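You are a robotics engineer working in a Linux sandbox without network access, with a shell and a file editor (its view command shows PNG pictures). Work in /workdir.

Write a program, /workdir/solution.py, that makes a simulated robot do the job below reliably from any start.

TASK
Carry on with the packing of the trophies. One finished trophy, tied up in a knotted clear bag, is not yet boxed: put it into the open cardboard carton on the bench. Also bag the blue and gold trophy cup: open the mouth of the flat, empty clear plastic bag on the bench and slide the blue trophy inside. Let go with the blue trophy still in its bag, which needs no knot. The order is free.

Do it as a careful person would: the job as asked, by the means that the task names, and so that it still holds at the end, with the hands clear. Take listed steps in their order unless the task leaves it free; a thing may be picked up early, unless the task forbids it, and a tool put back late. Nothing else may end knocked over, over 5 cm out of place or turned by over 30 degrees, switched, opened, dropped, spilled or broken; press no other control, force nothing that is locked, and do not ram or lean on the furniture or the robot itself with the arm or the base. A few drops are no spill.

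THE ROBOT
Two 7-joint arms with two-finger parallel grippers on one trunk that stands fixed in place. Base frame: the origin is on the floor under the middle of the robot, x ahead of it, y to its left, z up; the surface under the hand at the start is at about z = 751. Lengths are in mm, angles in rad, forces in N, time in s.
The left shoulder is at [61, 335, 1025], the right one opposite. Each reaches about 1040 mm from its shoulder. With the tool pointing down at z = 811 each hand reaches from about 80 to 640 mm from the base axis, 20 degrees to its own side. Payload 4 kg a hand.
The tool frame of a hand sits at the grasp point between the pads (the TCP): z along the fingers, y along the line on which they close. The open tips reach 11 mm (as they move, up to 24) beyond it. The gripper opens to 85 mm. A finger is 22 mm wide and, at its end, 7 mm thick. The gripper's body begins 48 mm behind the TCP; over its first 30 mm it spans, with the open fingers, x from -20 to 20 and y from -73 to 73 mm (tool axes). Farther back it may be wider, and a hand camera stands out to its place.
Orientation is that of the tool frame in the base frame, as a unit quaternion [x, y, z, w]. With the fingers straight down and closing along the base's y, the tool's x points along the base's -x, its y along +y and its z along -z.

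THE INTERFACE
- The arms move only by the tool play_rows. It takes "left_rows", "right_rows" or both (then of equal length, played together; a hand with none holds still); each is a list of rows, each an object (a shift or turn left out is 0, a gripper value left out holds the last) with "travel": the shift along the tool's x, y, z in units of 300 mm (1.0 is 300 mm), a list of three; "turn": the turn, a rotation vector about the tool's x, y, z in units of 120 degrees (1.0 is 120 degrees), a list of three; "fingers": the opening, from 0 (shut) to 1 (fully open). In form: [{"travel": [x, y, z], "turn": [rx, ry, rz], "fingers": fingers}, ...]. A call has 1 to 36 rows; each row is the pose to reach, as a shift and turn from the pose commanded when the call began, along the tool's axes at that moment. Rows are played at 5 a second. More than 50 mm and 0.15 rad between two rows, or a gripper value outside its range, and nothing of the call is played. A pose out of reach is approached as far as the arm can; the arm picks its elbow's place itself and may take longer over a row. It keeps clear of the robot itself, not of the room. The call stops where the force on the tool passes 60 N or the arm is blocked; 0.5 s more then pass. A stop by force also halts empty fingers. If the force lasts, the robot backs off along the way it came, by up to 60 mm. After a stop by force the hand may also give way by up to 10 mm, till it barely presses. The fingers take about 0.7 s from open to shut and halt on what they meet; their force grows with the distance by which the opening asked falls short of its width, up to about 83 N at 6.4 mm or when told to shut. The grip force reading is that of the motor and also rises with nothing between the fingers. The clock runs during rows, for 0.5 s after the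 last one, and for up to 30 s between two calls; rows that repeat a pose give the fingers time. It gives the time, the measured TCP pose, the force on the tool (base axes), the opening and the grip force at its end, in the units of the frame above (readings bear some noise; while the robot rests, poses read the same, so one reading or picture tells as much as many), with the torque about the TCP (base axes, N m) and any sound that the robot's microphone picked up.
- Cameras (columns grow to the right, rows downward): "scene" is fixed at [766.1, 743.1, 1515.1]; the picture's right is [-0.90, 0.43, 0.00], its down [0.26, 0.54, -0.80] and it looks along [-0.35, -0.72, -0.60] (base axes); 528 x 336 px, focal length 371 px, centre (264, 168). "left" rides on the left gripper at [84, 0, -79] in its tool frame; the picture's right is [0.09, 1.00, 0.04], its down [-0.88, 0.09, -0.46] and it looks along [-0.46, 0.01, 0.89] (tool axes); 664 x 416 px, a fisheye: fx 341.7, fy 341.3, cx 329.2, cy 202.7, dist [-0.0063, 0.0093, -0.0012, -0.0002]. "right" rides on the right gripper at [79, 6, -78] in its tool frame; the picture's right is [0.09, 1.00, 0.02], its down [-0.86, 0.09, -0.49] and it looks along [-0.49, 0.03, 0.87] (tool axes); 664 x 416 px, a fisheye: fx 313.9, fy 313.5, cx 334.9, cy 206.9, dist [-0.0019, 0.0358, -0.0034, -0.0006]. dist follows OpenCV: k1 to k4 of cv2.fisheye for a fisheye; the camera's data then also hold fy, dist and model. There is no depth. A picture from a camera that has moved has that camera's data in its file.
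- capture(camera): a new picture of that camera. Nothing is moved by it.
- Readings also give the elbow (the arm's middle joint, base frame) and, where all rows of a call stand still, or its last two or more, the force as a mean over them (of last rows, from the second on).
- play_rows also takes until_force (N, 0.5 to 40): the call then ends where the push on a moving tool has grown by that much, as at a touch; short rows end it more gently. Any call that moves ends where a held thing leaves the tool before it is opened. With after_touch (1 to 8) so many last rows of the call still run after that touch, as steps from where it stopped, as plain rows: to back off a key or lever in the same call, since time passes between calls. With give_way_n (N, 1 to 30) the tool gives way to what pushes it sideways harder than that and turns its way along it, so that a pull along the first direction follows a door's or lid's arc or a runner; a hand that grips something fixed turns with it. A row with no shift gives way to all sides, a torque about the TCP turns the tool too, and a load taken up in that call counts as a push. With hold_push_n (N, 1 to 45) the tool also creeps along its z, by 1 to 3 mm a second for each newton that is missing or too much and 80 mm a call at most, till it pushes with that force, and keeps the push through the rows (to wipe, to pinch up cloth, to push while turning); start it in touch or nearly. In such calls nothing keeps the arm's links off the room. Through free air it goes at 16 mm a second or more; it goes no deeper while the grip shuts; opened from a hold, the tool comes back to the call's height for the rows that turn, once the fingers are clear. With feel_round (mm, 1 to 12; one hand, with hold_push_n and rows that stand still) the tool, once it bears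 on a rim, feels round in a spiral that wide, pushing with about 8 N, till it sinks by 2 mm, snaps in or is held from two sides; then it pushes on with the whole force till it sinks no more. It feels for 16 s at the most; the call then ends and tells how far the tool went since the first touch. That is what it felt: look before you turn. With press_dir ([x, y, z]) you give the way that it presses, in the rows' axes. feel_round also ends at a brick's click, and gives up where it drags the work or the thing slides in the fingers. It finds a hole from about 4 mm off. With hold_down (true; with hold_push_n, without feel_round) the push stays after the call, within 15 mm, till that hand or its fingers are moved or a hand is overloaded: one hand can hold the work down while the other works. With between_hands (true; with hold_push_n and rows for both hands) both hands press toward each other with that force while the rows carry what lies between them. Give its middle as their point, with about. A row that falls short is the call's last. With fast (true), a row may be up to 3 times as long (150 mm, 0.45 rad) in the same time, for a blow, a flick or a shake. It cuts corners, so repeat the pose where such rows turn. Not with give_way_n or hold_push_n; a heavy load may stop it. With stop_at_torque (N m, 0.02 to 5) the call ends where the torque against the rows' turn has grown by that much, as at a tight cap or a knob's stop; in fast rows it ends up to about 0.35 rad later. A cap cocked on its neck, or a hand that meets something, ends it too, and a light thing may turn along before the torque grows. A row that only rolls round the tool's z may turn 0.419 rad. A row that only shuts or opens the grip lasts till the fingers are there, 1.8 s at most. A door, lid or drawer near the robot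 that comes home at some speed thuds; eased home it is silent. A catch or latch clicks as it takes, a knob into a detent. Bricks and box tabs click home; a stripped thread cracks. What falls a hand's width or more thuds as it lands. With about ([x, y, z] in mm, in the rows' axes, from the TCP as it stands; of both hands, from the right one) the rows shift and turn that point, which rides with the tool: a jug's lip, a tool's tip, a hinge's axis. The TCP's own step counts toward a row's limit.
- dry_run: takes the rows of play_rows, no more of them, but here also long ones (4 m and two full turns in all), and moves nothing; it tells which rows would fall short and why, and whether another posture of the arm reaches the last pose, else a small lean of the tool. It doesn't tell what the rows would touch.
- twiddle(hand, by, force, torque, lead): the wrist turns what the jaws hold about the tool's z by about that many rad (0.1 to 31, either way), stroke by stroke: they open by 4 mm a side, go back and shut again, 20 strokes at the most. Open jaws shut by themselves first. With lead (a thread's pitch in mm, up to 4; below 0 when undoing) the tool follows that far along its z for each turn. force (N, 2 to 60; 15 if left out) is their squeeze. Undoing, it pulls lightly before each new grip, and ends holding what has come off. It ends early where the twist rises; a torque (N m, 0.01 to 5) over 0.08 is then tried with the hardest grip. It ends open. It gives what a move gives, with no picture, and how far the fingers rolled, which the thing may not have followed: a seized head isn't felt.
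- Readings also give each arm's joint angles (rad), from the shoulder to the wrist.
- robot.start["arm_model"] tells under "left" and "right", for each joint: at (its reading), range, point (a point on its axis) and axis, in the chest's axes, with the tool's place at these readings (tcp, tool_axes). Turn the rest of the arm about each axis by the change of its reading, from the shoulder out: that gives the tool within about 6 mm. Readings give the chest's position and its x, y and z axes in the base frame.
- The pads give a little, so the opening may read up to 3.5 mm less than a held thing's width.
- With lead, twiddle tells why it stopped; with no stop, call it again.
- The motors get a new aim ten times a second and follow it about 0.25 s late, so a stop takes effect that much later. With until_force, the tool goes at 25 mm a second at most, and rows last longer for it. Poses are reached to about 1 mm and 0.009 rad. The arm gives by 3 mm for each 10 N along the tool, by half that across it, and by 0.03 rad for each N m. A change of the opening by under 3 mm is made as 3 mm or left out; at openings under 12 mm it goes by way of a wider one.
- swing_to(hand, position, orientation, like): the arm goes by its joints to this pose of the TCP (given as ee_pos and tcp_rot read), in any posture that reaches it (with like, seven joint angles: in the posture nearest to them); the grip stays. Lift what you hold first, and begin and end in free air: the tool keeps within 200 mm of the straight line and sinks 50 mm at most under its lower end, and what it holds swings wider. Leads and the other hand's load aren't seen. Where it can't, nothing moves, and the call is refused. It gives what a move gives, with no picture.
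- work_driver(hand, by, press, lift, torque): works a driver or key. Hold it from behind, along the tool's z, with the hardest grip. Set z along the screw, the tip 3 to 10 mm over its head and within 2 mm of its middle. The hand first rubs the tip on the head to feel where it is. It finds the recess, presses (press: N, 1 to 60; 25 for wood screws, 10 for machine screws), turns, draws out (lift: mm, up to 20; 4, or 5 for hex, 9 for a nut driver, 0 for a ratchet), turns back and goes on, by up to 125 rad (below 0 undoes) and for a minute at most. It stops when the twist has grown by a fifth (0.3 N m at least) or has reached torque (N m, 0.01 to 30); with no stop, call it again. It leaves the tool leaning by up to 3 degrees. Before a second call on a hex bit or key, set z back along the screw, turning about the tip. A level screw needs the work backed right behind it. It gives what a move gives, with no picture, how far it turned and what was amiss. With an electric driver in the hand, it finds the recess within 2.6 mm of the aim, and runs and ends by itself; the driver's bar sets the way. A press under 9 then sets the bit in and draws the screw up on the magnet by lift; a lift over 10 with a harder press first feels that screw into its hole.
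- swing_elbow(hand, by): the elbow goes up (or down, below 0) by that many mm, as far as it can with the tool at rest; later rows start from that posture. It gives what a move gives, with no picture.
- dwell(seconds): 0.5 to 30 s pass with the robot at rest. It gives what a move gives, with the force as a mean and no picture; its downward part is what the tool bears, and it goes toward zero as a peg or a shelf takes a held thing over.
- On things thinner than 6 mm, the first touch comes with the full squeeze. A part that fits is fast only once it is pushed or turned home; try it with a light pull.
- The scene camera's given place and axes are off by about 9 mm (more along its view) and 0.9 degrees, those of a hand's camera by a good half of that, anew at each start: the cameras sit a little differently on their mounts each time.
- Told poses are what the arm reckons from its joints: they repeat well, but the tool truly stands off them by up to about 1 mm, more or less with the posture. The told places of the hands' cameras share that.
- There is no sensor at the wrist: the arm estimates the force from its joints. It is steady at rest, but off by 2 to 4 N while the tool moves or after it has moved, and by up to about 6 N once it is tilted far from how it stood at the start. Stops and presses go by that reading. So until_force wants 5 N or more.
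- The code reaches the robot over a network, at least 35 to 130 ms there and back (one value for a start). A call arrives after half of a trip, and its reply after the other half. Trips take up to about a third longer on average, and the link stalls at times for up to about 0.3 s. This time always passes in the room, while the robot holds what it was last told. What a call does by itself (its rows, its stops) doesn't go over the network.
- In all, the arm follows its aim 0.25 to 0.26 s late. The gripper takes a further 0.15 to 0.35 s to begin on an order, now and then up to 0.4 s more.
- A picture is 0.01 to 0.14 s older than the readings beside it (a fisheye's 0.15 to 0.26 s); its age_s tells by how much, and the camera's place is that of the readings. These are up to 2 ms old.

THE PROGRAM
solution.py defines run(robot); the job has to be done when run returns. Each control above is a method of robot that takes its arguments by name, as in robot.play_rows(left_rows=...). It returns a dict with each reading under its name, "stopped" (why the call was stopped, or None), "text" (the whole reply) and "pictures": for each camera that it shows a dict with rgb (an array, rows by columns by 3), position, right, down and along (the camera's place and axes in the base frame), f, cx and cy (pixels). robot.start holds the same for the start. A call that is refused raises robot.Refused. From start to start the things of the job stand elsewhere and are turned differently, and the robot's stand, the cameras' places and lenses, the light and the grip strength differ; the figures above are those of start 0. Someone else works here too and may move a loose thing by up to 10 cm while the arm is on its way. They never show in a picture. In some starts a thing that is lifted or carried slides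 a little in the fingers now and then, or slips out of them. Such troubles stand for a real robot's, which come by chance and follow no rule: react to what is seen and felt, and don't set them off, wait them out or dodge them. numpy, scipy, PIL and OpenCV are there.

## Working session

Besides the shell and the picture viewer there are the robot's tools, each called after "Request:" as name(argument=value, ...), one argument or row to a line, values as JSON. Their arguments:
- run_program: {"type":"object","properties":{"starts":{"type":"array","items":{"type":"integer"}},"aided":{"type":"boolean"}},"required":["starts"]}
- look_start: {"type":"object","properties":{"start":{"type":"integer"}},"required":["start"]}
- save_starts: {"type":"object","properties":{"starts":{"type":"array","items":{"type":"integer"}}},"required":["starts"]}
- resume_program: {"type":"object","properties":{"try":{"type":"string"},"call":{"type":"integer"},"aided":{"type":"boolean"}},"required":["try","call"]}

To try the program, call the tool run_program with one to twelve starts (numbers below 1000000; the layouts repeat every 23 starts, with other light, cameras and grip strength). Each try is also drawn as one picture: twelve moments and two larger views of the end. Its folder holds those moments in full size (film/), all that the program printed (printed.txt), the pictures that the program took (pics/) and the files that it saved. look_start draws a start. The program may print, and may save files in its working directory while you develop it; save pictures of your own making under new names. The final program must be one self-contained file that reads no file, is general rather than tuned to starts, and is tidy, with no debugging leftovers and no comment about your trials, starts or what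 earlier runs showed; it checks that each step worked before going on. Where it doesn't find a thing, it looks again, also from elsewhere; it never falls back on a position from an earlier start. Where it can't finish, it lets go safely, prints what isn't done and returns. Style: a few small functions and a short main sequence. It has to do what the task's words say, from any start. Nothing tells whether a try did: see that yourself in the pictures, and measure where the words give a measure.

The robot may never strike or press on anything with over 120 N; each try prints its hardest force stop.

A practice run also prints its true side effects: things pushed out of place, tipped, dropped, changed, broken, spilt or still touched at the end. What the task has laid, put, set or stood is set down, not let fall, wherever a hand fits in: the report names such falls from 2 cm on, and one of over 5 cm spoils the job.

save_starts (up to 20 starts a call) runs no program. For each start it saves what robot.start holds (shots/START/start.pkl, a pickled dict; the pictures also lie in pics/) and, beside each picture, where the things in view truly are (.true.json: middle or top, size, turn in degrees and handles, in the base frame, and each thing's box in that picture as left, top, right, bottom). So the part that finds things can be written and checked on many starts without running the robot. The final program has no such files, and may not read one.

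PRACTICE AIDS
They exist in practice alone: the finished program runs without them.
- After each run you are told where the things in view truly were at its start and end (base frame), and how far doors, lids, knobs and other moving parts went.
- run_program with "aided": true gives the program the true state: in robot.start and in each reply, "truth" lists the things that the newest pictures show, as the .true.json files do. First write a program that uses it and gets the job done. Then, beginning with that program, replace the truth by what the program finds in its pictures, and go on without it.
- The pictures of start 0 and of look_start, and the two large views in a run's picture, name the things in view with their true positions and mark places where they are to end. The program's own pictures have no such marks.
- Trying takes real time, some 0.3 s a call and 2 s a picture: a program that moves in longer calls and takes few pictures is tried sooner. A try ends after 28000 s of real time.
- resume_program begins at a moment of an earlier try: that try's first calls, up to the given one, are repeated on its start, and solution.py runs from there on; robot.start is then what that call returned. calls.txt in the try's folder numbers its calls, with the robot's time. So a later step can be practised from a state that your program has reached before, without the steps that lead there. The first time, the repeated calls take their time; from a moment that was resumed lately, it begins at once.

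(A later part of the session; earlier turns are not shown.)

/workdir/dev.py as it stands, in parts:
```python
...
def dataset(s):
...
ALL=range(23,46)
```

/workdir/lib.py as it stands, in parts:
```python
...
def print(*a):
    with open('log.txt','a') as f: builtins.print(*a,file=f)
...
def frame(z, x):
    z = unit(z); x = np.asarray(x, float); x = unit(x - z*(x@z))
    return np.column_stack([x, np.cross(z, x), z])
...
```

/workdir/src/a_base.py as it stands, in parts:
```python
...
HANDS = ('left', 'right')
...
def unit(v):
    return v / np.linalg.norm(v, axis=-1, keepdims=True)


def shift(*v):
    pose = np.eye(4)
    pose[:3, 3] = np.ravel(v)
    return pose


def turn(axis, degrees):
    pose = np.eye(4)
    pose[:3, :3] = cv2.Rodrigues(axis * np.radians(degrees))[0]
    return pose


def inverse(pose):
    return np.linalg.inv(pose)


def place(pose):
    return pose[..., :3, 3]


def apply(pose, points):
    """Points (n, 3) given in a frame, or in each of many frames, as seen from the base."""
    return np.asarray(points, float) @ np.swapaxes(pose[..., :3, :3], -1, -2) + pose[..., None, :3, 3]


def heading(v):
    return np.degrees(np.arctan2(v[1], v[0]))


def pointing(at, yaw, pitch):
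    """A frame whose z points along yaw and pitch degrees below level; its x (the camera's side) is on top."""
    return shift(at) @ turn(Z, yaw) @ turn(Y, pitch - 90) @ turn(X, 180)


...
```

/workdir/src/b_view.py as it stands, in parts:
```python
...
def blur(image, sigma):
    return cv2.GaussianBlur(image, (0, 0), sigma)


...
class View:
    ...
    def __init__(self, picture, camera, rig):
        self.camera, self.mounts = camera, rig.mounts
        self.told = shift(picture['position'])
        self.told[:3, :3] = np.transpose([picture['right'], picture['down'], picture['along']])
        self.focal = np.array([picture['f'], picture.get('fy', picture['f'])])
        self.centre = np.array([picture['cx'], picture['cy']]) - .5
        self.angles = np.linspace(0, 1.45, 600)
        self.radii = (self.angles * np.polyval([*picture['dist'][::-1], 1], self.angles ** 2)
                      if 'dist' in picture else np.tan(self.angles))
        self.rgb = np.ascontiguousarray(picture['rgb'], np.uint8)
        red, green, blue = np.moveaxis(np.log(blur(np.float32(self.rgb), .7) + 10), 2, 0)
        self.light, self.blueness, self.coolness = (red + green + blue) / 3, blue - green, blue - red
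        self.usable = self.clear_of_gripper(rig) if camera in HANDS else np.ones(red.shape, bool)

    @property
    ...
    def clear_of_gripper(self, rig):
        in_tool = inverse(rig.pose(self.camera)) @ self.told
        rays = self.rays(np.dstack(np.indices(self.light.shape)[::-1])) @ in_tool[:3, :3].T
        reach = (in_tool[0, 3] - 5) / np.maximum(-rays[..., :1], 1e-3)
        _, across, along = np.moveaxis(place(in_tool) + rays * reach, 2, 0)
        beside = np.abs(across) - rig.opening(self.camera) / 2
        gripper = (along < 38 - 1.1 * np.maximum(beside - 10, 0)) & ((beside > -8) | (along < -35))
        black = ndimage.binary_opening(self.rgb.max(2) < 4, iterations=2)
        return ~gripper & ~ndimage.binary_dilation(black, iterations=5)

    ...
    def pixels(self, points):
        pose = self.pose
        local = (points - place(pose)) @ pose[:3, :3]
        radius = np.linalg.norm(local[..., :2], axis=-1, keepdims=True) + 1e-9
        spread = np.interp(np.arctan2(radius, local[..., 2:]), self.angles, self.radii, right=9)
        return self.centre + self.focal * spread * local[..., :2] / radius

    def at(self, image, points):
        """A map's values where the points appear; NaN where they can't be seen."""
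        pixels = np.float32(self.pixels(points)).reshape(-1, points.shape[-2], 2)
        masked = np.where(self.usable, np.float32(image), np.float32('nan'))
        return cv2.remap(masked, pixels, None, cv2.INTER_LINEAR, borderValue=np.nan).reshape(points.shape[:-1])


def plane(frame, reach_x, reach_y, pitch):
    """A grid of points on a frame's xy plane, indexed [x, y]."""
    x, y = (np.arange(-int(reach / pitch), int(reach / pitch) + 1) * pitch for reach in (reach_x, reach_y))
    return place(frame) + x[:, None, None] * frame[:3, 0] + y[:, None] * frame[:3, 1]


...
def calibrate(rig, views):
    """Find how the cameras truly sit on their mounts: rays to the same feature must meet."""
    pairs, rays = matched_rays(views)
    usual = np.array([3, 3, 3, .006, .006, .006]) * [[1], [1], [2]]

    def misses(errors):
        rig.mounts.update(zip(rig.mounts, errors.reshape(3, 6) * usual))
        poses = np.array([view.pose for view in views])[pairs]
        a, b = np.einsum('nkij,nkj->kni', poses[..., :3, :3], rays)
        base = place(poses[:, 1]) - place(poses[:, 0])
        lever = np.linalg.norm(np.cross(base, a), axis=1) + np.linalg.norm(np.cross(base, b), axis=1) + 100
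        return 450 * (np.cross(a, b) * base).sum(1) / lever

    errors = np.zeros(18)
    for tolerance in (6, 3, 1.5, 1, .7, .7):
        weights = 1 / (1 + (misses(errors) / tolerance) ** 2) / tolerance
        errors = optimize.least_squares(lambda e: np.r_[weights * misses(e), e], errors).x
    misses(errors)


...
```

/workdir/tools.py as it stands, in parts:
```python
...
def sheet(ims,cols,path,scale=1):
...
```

```bash
cd /workdir && sed -i 's/usual = np.array(\[3, 3, 3, .006, .006, .006\]) \* \[\[1\], \[1\], \[2\]\]/usual = np.array([3.5, 3.5, 7, .006, .006, .006]) * [[1], [1], [1.7]]/' src/b_view.py && cat > t5.py <<'EOF'
from dev import *
def panels(L=(140,140,140,140),W=(146,140,146,140)):
    out=[]
    for (side,half,z,ang),l,w in zip(((270,141,146,140),(180,146,143,125),(90,141,146,96),(0,146,143,104)),L,W):
        a=np.radians(ang); t=(half-l*np.cos(a),z+l*np.sin(a))
        out.append(apply(turn(Z,side),[[half,-w,0],[half,w,0],[half,w,z],[half,-w,z]]))
        out.append(apply(turn(Z,side),[[half,-w,z],[half,w,z],[t[0],w,t[1]],[t[0],-w,t[1]]]))
    return out
ims=[]
for s in (24,36):
    rig,views,tr=dataset(s); F=shift(*tr['carton'][:2],tr['zt'])@turn(Z,tr['carton'][2])
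    for i in (7,10):
        v=views[i]; im=cv2.resize(v.rgb*np.where(v.usable,1,.5)[...,None]+np.where(v.usable,0,60)[...,None]*[1,0,0],None,fx=1.5,fy=1.5).astype(np.uint8)
        for P in panels():
            for a,b in zip(P,np.roll(P,1,0)):
                for u in v.pixels(apply(F,np.linspace(a,b,14)*tr['k'])): cv2.circle(im,tuple(((u+.5)*1.5-.5).round().astype(int).tolist()),1,(0,255,255),-1)
        ims.append(im)
sheet(ims,2,'v/s.png')
EOF
python t5.py
```

```text
(no output)
```

View /workdir/v/s.png

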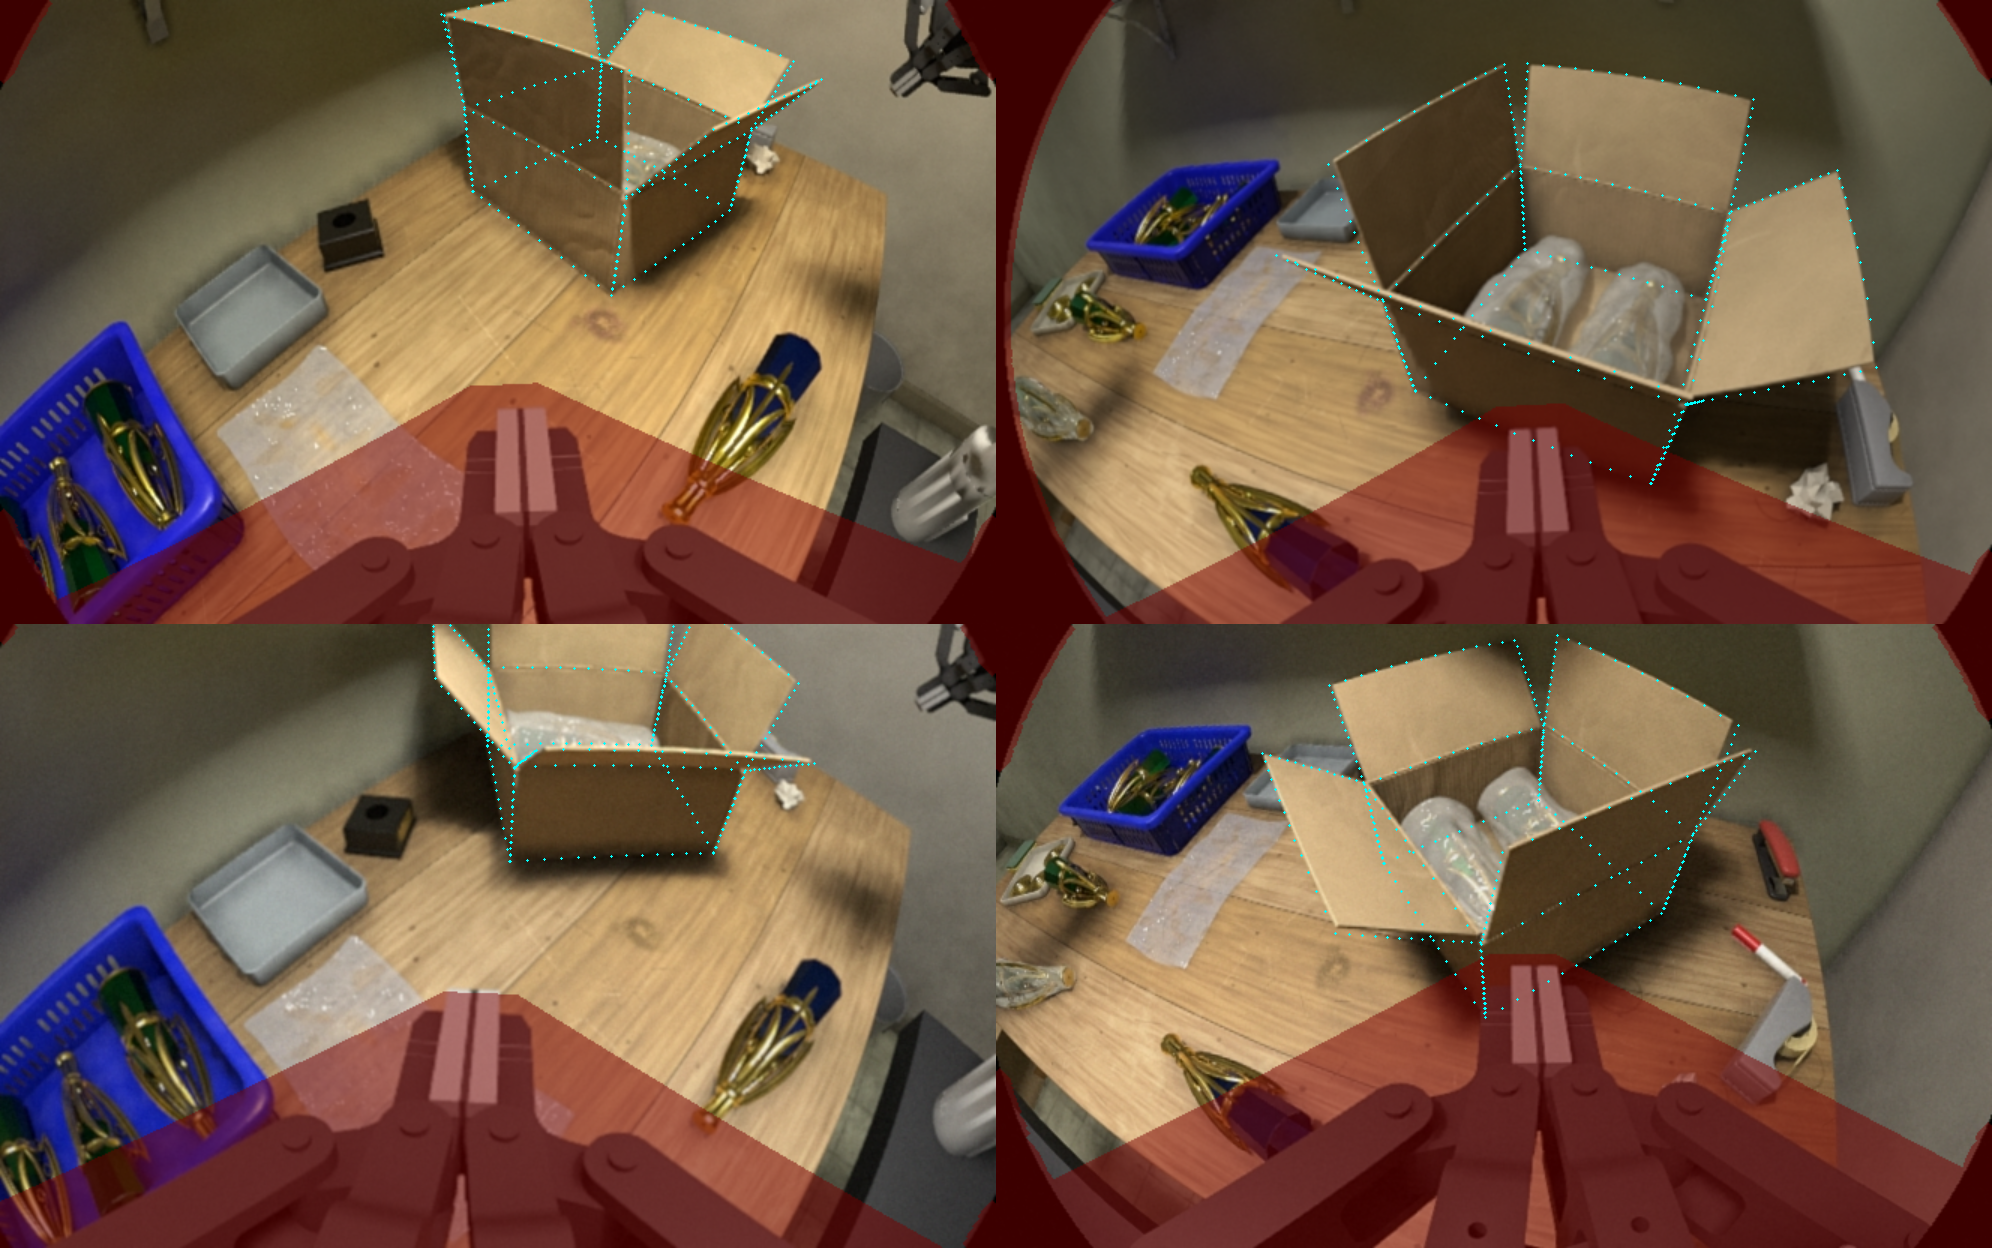

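```bash
cd /workdir && python - <<'EOF'
s=open('src/b_view.py').read()
s=s.replace("(along < 38 - 1.1 * np.maximum(beside - 10, 0))","(along < np.interp(beside, [16, 27, 80], [42, 4, -40]))")
open('src/b_view.py','w').write(s)
EOF
cat > src/c_find.py <<'EOF'

# ---------------------------------------------------------------- finding things

def lying(guesses, height):
    """Frames on the bench for rows of x, y and heading."""
    frames = np.tile(shift(0, 0, height), (len(guesses), 1, 1))
    frames[:, :3, :3] = Rotation.from_rotvec(np.radians(guesses[:, 2:3]) * Z).as_matrix()
    frames[:, :2, 3] = guesses[:, :2]
    return frames


def every(*ranges):
    return np.array(list(itertools.product(*ranges)), float)


def search(score, guesses, spread, keep=48, rounds=9):
    """Refine the best guesses by ever smaller random steps; score gets the rows and how coarse they are (1 to 0)."""
    def rate(rows, coarse):
        return np.concatenate([score(rows[i:i + 2000], coarse) for i in range(0, len(rows), 2000)])

    random, values = np.random.default_rng(0), rate(guesses, 1)
    for coarse in .68 ** np.arange(rounds):
        seeds = guesses[np.argsort(-values)[:max(3, int(keep * coarse))]]
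        tries = seeds[:, None] + coarse * np.multiply(spread, random.normal(size=(len(seeds), 60, len(spread))))
        tries[:, 0] = seeds
        rated = rate(tries.reshape(-1, len(spread)), coarse).reshape(len(seeds), -1)
        guesses, values = tries[np.arange(len(seeds)), rated.argmax(1)], rated.max(1)
    return guesses[values.argmax()], values.max()


def carton_panels():
    """The corners of the carton's walls and open flaps, in its own frame."""
    for side, out, half, height, angle in ((270, 141, 146, 146, 140), (180, 146, 140, 143, 125),
                                           (90, 141, 146, 146, 96), (0, 146, 140, 143, 104)):
        foot, fold = np.array([out, 0, 0]), np.array([out, 0, height])
        tip = fold + 140 * turn(Y, angle)[:3, :3] @ -X
        for low, high in ((foot, fold), (fold, tip)):
            yield apply(turn(Z, side), [low - half * Y, low + half * Y, high + half * Y, high - half * Y])


def edge_distances(view, bins):
    """For each of several directions, how far each pixel is from an edge that runs that way."""
    dx, dy = (cv2.Sobel(blur(view.light, 1), -1, *order) * 100 for order in ((1, 0), (0, 1)))
    edges = (cv2.Canny(np.int16(dx), np.int16(dy), 14, 36, L2gradient=True) > 0) & view.usable
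    direction = np.arctan2(dx, -dy)
    return np.array([cv2.distanceTransform(np.uint8(~edges | (np.abs(np.sin(direction - angle)) > .26)), cv2.DIST_L2, 3)
                     for angle in np.arange(bins) * np.pi / bins])


def find_carton(views, height, scale):
    """The carton's frame and scale, from the edges of its walls and flaps, and how well they fit."""
    bins, panels = 12, np.array(list(carton_panels()))
    edges = np.concatenate([panels[:, [1, 2]], panels[:, [2, 3]], panels[1::2, [3, 0]], panels[::2, [0, 1]]])
    distances = [edge_distances(view, bins) for view in views]

    def score(guesses, coarse):
        marks = np.linspace(edges[:, 0], edges[:, 1], 5 if coarse == 1 else 9, axis=1)[:, 1:-1]
        points = apply(lying(guesses, height), marks.reshape(-1, 3) * guesses[:, 3, None, None])
        total = 0
        for view, distance in zip(views, distances):
            pixels = view.pixels(points).reshape(len(guesses), *marks.shape[:2], 2)
            run = np.gradient(pixels, axis=2)
            direction = np.rint(np.arctan2(run[..., 1], run[..., 0]) * bins / np.pi).astype(int) % bins
            inside = np.clip(pixels, 0, np.subtract(view.usable.shape[::-1], 1))
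            column, row = np.moveaxis(np.rint(inside).astype(int), 3, 0)
            seen = view.usable[row, column] & (inside == pixels).all(3)
            support = 1 / (1 + (distance[direction, row, column] / (1.5 + 9 * coarse)) ** 2)
            total += (seen * (support - .1 - .25 * coarse)).mean((1, 2))
        return total / len(views)

    guesses = every(range(440, 1080, 40), range(-800, -80, 40), range(0, 360, 10), [scale])
    best, fit = search(score, guesses, [16, 16, 4, .01])
    quarters = best + np.outer(range(0, 360, 90), [0, 0, 1, 0])
    best, fit = search(score, np.repeat(quarters, 4, 0), [10, 10, 3, .01])
    return lying(best[None], height)[0], best[3], fit

EOF
cat > t6.py <<'EOF'
from dev import *
for s in ALL:
    rig,views,tr=dataset(s); t0=time.time()
    F,k,fit=find_carton([views[i] for i in (6,7,8,10,11)],tr['zv'],tr['zv']/756)
    print(s,(F[:2,3]-tr['carton'][:2]).round(1),round((heading(F[:,0])-tr['carton'][2]+180)%360-180,1),round(k-tr['k'],3),round(fit,2),round(time.time()-t0,1),flush=True)
EOF
python t6.py
```

```text
23 [ 2.8 -0.8] 0.0 -0.006 0.38 2.3
24 [ 2.  -1.9] 0.0 -0.009 0.46 2.2
25 [ 0.8 -0.9] 0.0 -0.004 0.42 2.2
26 [1.5 1.3] -0.2 -0.007 0.37 2.2
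27 [ 1.8 -0.3] 0.2 -0.005 0.38 2.0
28 [-1.1 -0.9] 0.4 -0.009 0.42 2.2
29 [1.5 2.7] 0.6 -0.012 0.43 2.3
30 [ 0.2 -2.3] 0.2 -0.01 0.36 2.3
31 [-0.3 -1.4] -0.5 -0.005 0.39 2.2
32 [ 0.3 -0.5] 0.3 -0.009 0.45 2.3
33 [ 2.5 -1.4] 0.1 -0.002 0.38 2.2
34 [-1.2 -1.3] 0.7 -0.015 0.42 2.2
35 [ 0.6 -1.5] -0.1 -0.005 0.48 2.3
36 [ 2.1 -0.3] 0.9 -0.003 0.43 2.3
37 [ 2.1 -0.9] 0.2 -0.001 0.43 2.2
38 [-1.9 -0.3] -0.3 -0.004 0.4 2.2
39 [-1.1 -0.5] 0.1 -0.006 0.38 2.3
40 [1.  1.1] -0.3 -0.012 0.45 2.3
41 [-0.8  0.3] -0.5 -0.011 0.43 2.2
42 [ 1.  -0.8] 0.0 -0.009 0.39 2.2
43 [ 2.7 -1.1] 0.4 -0.006 0.4 2.3
44 [ 0.  -0.6] 0.2 -0.008 0.41 2.4
45 [ 3.6 -0.1] -0.4 -0.009 0.41 2.2
```

```bash
cd /workdir && python - <<'EOF'
s=open('src/b_view.py').read()
s=s.replace("""        self.light, self.blueness, self.coolness = (red + green + blue) / 3, blue - green, blue - red
        self.usable = self.clear_of_gripper(rig) if camera in HANDS else np.ones(red.shape, bool)
""","""        self.light = (red + green + blue) / 3
        self.usable = self.clear_of_gripper(rig) if camera in HANDS else np.ones(red.shape, bool)
        wood = (red > blue + .15) & (red > np.median(red)) | (red - blue == (red - blue).max())
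        self.blueness, self.greenness = (tint - np.median(tint[wood]) for tint in (blue - green, green - red))
        self.blue = np.clip((self.blueness + self.greenness - .55) / .3, 0, 1) * np.clip((blue - red) / .25, 0, 1)
        self.gold = np.clip((-self.blueness - .15) / .2, 0, 1)
""")
open('src/b_view.py','w').write(s)
s=open('src/c_find.py').read()
s=s.replace("((270, 141, 146, 146, 140), (180, 146, 140, 143, 125),","((270, 140, 145, 145, 140), (180, 145, 139, 142, 125),").replace("(90, 141, 146, 146, 96), (0, 146, 140, 143, 104))","(90, 140, 145, 145, 96), (0, 145, 139, 142, 104))").replace("fold + 140 *","fold + 139 *")
s=s.replace("every(range(440, 1080, 40), range(-800, -80, 40), range(0, 360, 10), [scale])","every(range(420, 1080, 32), range(-820, -60, 32), range(0, 360, 8), [scale])")
s+='''
# Round things: rows of (distance from the middle toward the foot, radius).
TROPHY = np.array([(-113, 33), (-85, 31), (-58, 31), (-35, 39), (0, 37), (35, 29), (65, 17), (88, 11), (113, 14)], float)
PACK = np.array([(-120, 35), (-90, 38), (-60, 40), (-30, 40), (0, 37), (30, 31), (60, 22), (90, 18), (120, 18)], float)


def axis_frame(frame, scale):
    """For a round thing that lies at a bench frame: the frame at its middle whose z runs toward its foot."""
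    return frame @ pointing(33 * scale * Z, 0, 5)


def silhouette(view, axes, shape, margin):
    """For many poses of a round thing: points just inside its outline, just outside, and across its body."""
    along, radii = axes[:, None, :3, 2], shape[:, 1:]
    middles = place(axes)[:, None] + shape[:, :1] * along
    sight = unit(middles - place(view.pose))
    side = unit(np.cross(along, sight))
    bulge = np.cross(side, along) * -np.sign((sight * along).sum(2, keepdims=True))

    def outline(grow):
        flanks = [middles + sign * np.maximum(radii + grow, 0) * side for sign in (-1, 1)]
        ends = [(middles + radii * (part * side + sign * np.sqrt(1 - part ** 2) * bulge) + sign * grow * along)[:, [end]]
                for end, sign in ((0, -1), (-1, 1)) for part in (-.6, 0, .6)]
        return np.concatenate([(flank[:, 1:] + flank[:, :-1]) / 2 for flank in flanks] + ends, 1)

    return outline(-margin), outline(margin), np.stack([middles + part * radii * side for part in (-.5, 0, .5)], 1)


def trophy_fit(views, axes, scale, coarse):
    total = 0
    for view in views:
        inner, outer, body = silhouette(view, axes, TROPHY * scale, 2 + 12 * coarse)
        blue, gold = (blur(image, 1 + 4 * coarse) for image in (view.blue, view.gold))
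        total += np.nan_to_num(view.at(blue + gold, inner) - view.at(blue + gold, outer)).mean(1) * .6
        total += np.nan_to_num(view.at(blue - .3, body[:, :, 1:3])).mean((1, 2)) * .35
        total += np.nan_to_num(view.at(gold - blue - .3, body[:, :, 5:8])).mean((1, 2)) * .25
    return total / len(views)


def pack_fit(views, axes, scale, coarse):
    total = 0
    for view in views:
        inner, outer, body = silhouette(view, axes, PACK * scale, 4 + 12 * coarse)
        film, bare = (blur(image, 1 + 4 * coarse) for image in (view.greenness, view.blue + view.gold))
        total += np.nan_to_num(np.tanh((view.at(film, inner) - view.at(film, outer)) / .05)).mean(1)
        total -= np.nan_to_num(view.at(bare, body)).mean((1, 2))
    return total / len(views)


def find_round(fit, views, bench, near=None):
    """The axis frame of the trophy or the pack, lying on the bench outside the carton, and how well it fits."""
    def score(guesses, coarse):
        return fit(views, axis_frame(lying(guesses, bench.height), bench.scale), bench.scale, coarse)

    guesses = every(range(200, 860, 22), range(-700, 700, 22), range(0, 360, 15))
    guesses = guesses[np.abs(apply(inverse(bench.carton), guesses)[:, :2]).max(1) > 165 * bench.scale]
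    if near is not None:
        guesses = guesses[np.linalg.norm(guesses[:, :2] - near[:2, 3], axis=1) < 140]
    best, value = search(score, guesses, [9, 9, 6])
    return axis_frame(lying(best[None], bench.height)[0], bench.scale), value


def find_bag(views, height, scale):
    """The frame at the middle of the flat bag, with x from its mouth to its closed end, and how well it fits."""
    half = np.array([BAG_LENGTH, BAG_WIDTH, 0]) * scale / 2
    border = np.array([(x, y, 0) for x in (-1, 1) for y in (-.7, -.25, .25, .7)] +
                      [(x, y, 0) for y in (-1, 1) for x in np.linspace(-.85, .85, 7)])

    def score(guesses, coarse):
        inner, outer = (apply(lying(guesses, height + 2), border * half + np.fix(border) * sign * (6 + 14 * coarse))
                        for sign in (-1, 1))
        total = 0
        for view in views:
            film = blur((view.blueness + view.greenness) * (1 - view.blue), 2 + 4 * coarse)
            total += np.nan_to_num(np.tanh((view.at(film, inner) - view.at(film, outer)) / .2)).mean(1)
        return total / len(views)

    best, value = search(score, every(range(440, 1000, 22), range(-350, 450, 22), range(-48, 49, 8)), [9, 9, 3])
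    return lying(best[None], height)[0], value

'''
s=s.replace("def lying(guesses","BAG_LENGTH, BAG_WIDTH = 311., 160.\n\n\ndef lying(guesses",1)
open('src/c_find.py','w').write(s)
EOF
cat > t7.py <<'EOF'
from dev import *
from types import SimpleNamespace as NS
ims=[]; out={}
def top(v,F,rx,ry,p=1.):
    g=plane(F,rx,ry,p); return np.nan_to_num(np.dstack([v.at(v.rgb[...,c],g) for c in range(3)])).astype(np.uint8)
for s in ALL:
    rig,views,tr=dataset(s); t0=time.time(); k=tr['k']
    B=NS(height=tr['zv'],scale=k,carton=shift(*tr['carton'][:2],tr['zt'])@turn(Z,tr['carton'][2]))
    T,f1=find_round(trophy_fit,[views[i] for i in (3,4,7)],B); t1=time.time()
    P,f2=find_round(pack_fit,[views[i] for i in (3,5,9)],B); t2=time.time()
    G,f3=find_bag([views[i] for i in (3,6,9)],B.height,k)
    C=tr['bag']; C=C[np.argsort(C[:,0])]; ya=heading(C[2]+C[3]-C[0]-C[1])
    print(s,'tro',(apply(inverse(T),[tr['trophy']])[0]/k).round(1),round(heading(T[:,2])),round(f1,2),'pack',(apply(inverse(P),[tr['pack']])[0]/k).round(1),round(heading(P[:,2])),round(f2,2),'bag',(apply(inverse(G),[C.mean(0)])[0]/k).round(1),round(heading(G[:,0])-ya,1),round(f3,2),round(t1-t0,1),round(t2-t1,1),round(time.time()-t2,1),flush=True)
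    out[s]=(T,P,G)
    sc=np.diag([k,k,k,1]); row=[]
    for v,F,sh in ((views[4],T,TROPHY),(views[3],P,PACK)):
        im=top(v,F@turn(Y,-90)@sc,150,60).copy()
        for a,r in sh:
            for sg in(-1,1): cv2.circle(im,(int(60+sg*r),int(150+a)),1,(255,0,0),-1)
        row.append(im)
    im=top(views[9],G@sc,195,100,1.3).copy(); cv2.rectangle(im,(76-61,150-119),(76+61,150+119),(255,0,0),1); row.append(im[:301])
    ims.append(np.hstack(row))
pickle.dump(out,open('v/found.pkl','wb'))
sheet(ims,5,'v/s.png')
EOF
python t7.py
```

```text
23 tro [ 0.4 10.  30.3] 100 0.44 pack [-10.9  -5.7  -6.6] -95 0.5 bag [ 5.3 -3.3  1.5] -0.8 0.72 1.6 1.6 0.4
24 tro [ 0.3  8.5 20.5] 80 0.46 pack [-11.1  -6.7  -8.3] -85 0.54 bag [ 5.8 -4.3  1.9] -0.8 0.62 1.7 1.7 0.4
25 tro [-0.   5.9 19.5] 80 0.42 pack [-11.4  -7.8  -7.9] -73 0.55 bag [ 4.7 -4.9  2.1] -0.6 0.64 1.7 1.7 0.4
26 tro [-0.4  7.9 19.8] 77 0.42 pack [-10.9  -5.4  -7.5] -97 0.61 bag [ 4.2 -3.6  1.9] -0.8 0.64 1.7 1.7 0.4
27 tro [-0.1  7.5  6.5] 75 0.44 pack [-9.7 -9.3  1.9] -95 0.58 bag [ 4.4 -6.4  2.4] 0.2 0.37 1.8 1.8 0.3
28 tro [-1.5  6.  -1.3] 72 0.38 pack [-10.2  -6.8  -6.9] -81 0.42 bag [ 5.8 -4.4  2. ] -0.7 0.65 1.5 1.6 0.3
29 tro [-0.3  7.3 18.7] 79 0.45 pack [-10.7  -4.6  -7.1] -88 0.59 bag [ 4.8 -4.8  2. ] -0.7 0.58 1.7 1.8 0.4
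30 tro [-2.   0.1 -3.7] 79 0.38 pack [-11.1  -5.7  -6.1] -72 0.45 bag [ 6.5 -4.1  1.8] -0.9 0.63 1.7 1.7 0.4
31 tro [ 0.7  9.8 20.5] 84 0.44 pack [-10.5  -7.2  -6.7] -75 0.54 bag [ 6.  -3.6  2.3] -0.8 0.61 1.7 1.7 0.3
32 tro [-0.4 -3.3 26.1] 98 0.4 pack [-11.4  -5.7  -7.7] -95 0.57 bag [ 5.9 -2.4  0.8] -1.1 0.69 1.6 1.6 0.3
33 tro [-0.9  7.  21. ] 80 0.41 pack [-12.3  -7.   -8.3] -74 0.71 bag [ 5.7 -3.5  0.7] -0.7 0.63 1.6 1.8 0.4
34 tro [-0.   3.7 23.5] 78 0.43 pack [-11.   -6.1  -7.2] -87 0.56 bag [ 5.5 -4.6  2.2] -0.8 0.65 1.6 1.7 0.4
35 tro [ 0.4 -1.6 23. ] 89 0.37 pack [-10.5  -6.3  -7. ] -62 0.5 bag [ 4.4 -3.9  1.3] -1.2 0.63 1.7 1.8 0.4
36 tro [-1.8  4.6 -1.8] 79 0.36 pack [-11.3  -6.1  -5.4] -66 0.48 bag [ 4.3 -4.4  0.9] -0.6 0.69 1.6 1.7 0.4
37 tro [ 0.8  8.1 20.7] 83 0.42 pack [-9.7 -6.4 -6.6] -71 0.58 bag [ 1.7 -4.8  2.3] -1.4 0.64 1.7 1.7 0.4
38 tro [-0.7  6.9 -2.8] 74 0.37 pack [-9.9 -8.  -5.9] -72 0.44 bag [ 6.  -4.9  3.2] -1.0 0.62 1.7 1.7 0.4
39 tro [-1.4  6.3 -3.5] 74 0.43 pack [-10.8  -8.2  -6.5] -93 0.52 bag [ 7.3 -3.   1.6] -0.4 0.63 1.6 1.6 0.4
40 tro [-2.1  5.3 -0.2] 74 0.37 pack [-10.4  -5.2  -3.6] -90 0.56 bag [ 4.  -4.7  1.6] -1.4 0.73 1.5 1.6 0.3
41 tro [-2.7  3.6  0.8] 94 0.32 pack [-12.   -8.8  -1.1] -95 0.46 bag [ 5.  -3.7  0.2] -1.7 0.61 1.5 1.6 0.3
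42 tro [ 1.8 -1.1 26.1] 95 0.41 pack [-10.   -6.6  -7. ] -78 0.58 bag [ 4.7 -4.1  2.9] -0.9 0.6 1.6 1.7 0.4
43 tro [-0.8  7.5 19.4] 87 0.4 pack [-12.1  -5.   -6.3] -75 0.52 bag [ 0.7 -5.1  0.4] -1.1 0.62 1.6 1.7 0.3
44 tro [-1.  -2.6 25.7] 100 0.39 pack [-12.7  -7.1  -6.9] -69 0.55 bag [ 4.9 -3.5  0.5] -0.8 0.63 1.6 1.7 0.3
45 tro [ 0.5  8.2 16.4] 76 0.39 pack [-10.7  -7.4  -5.3] -75 0.61 bag [ 6.2 -4.5  1.7] -0.7 0.72 1.6 1.6 0.3
```

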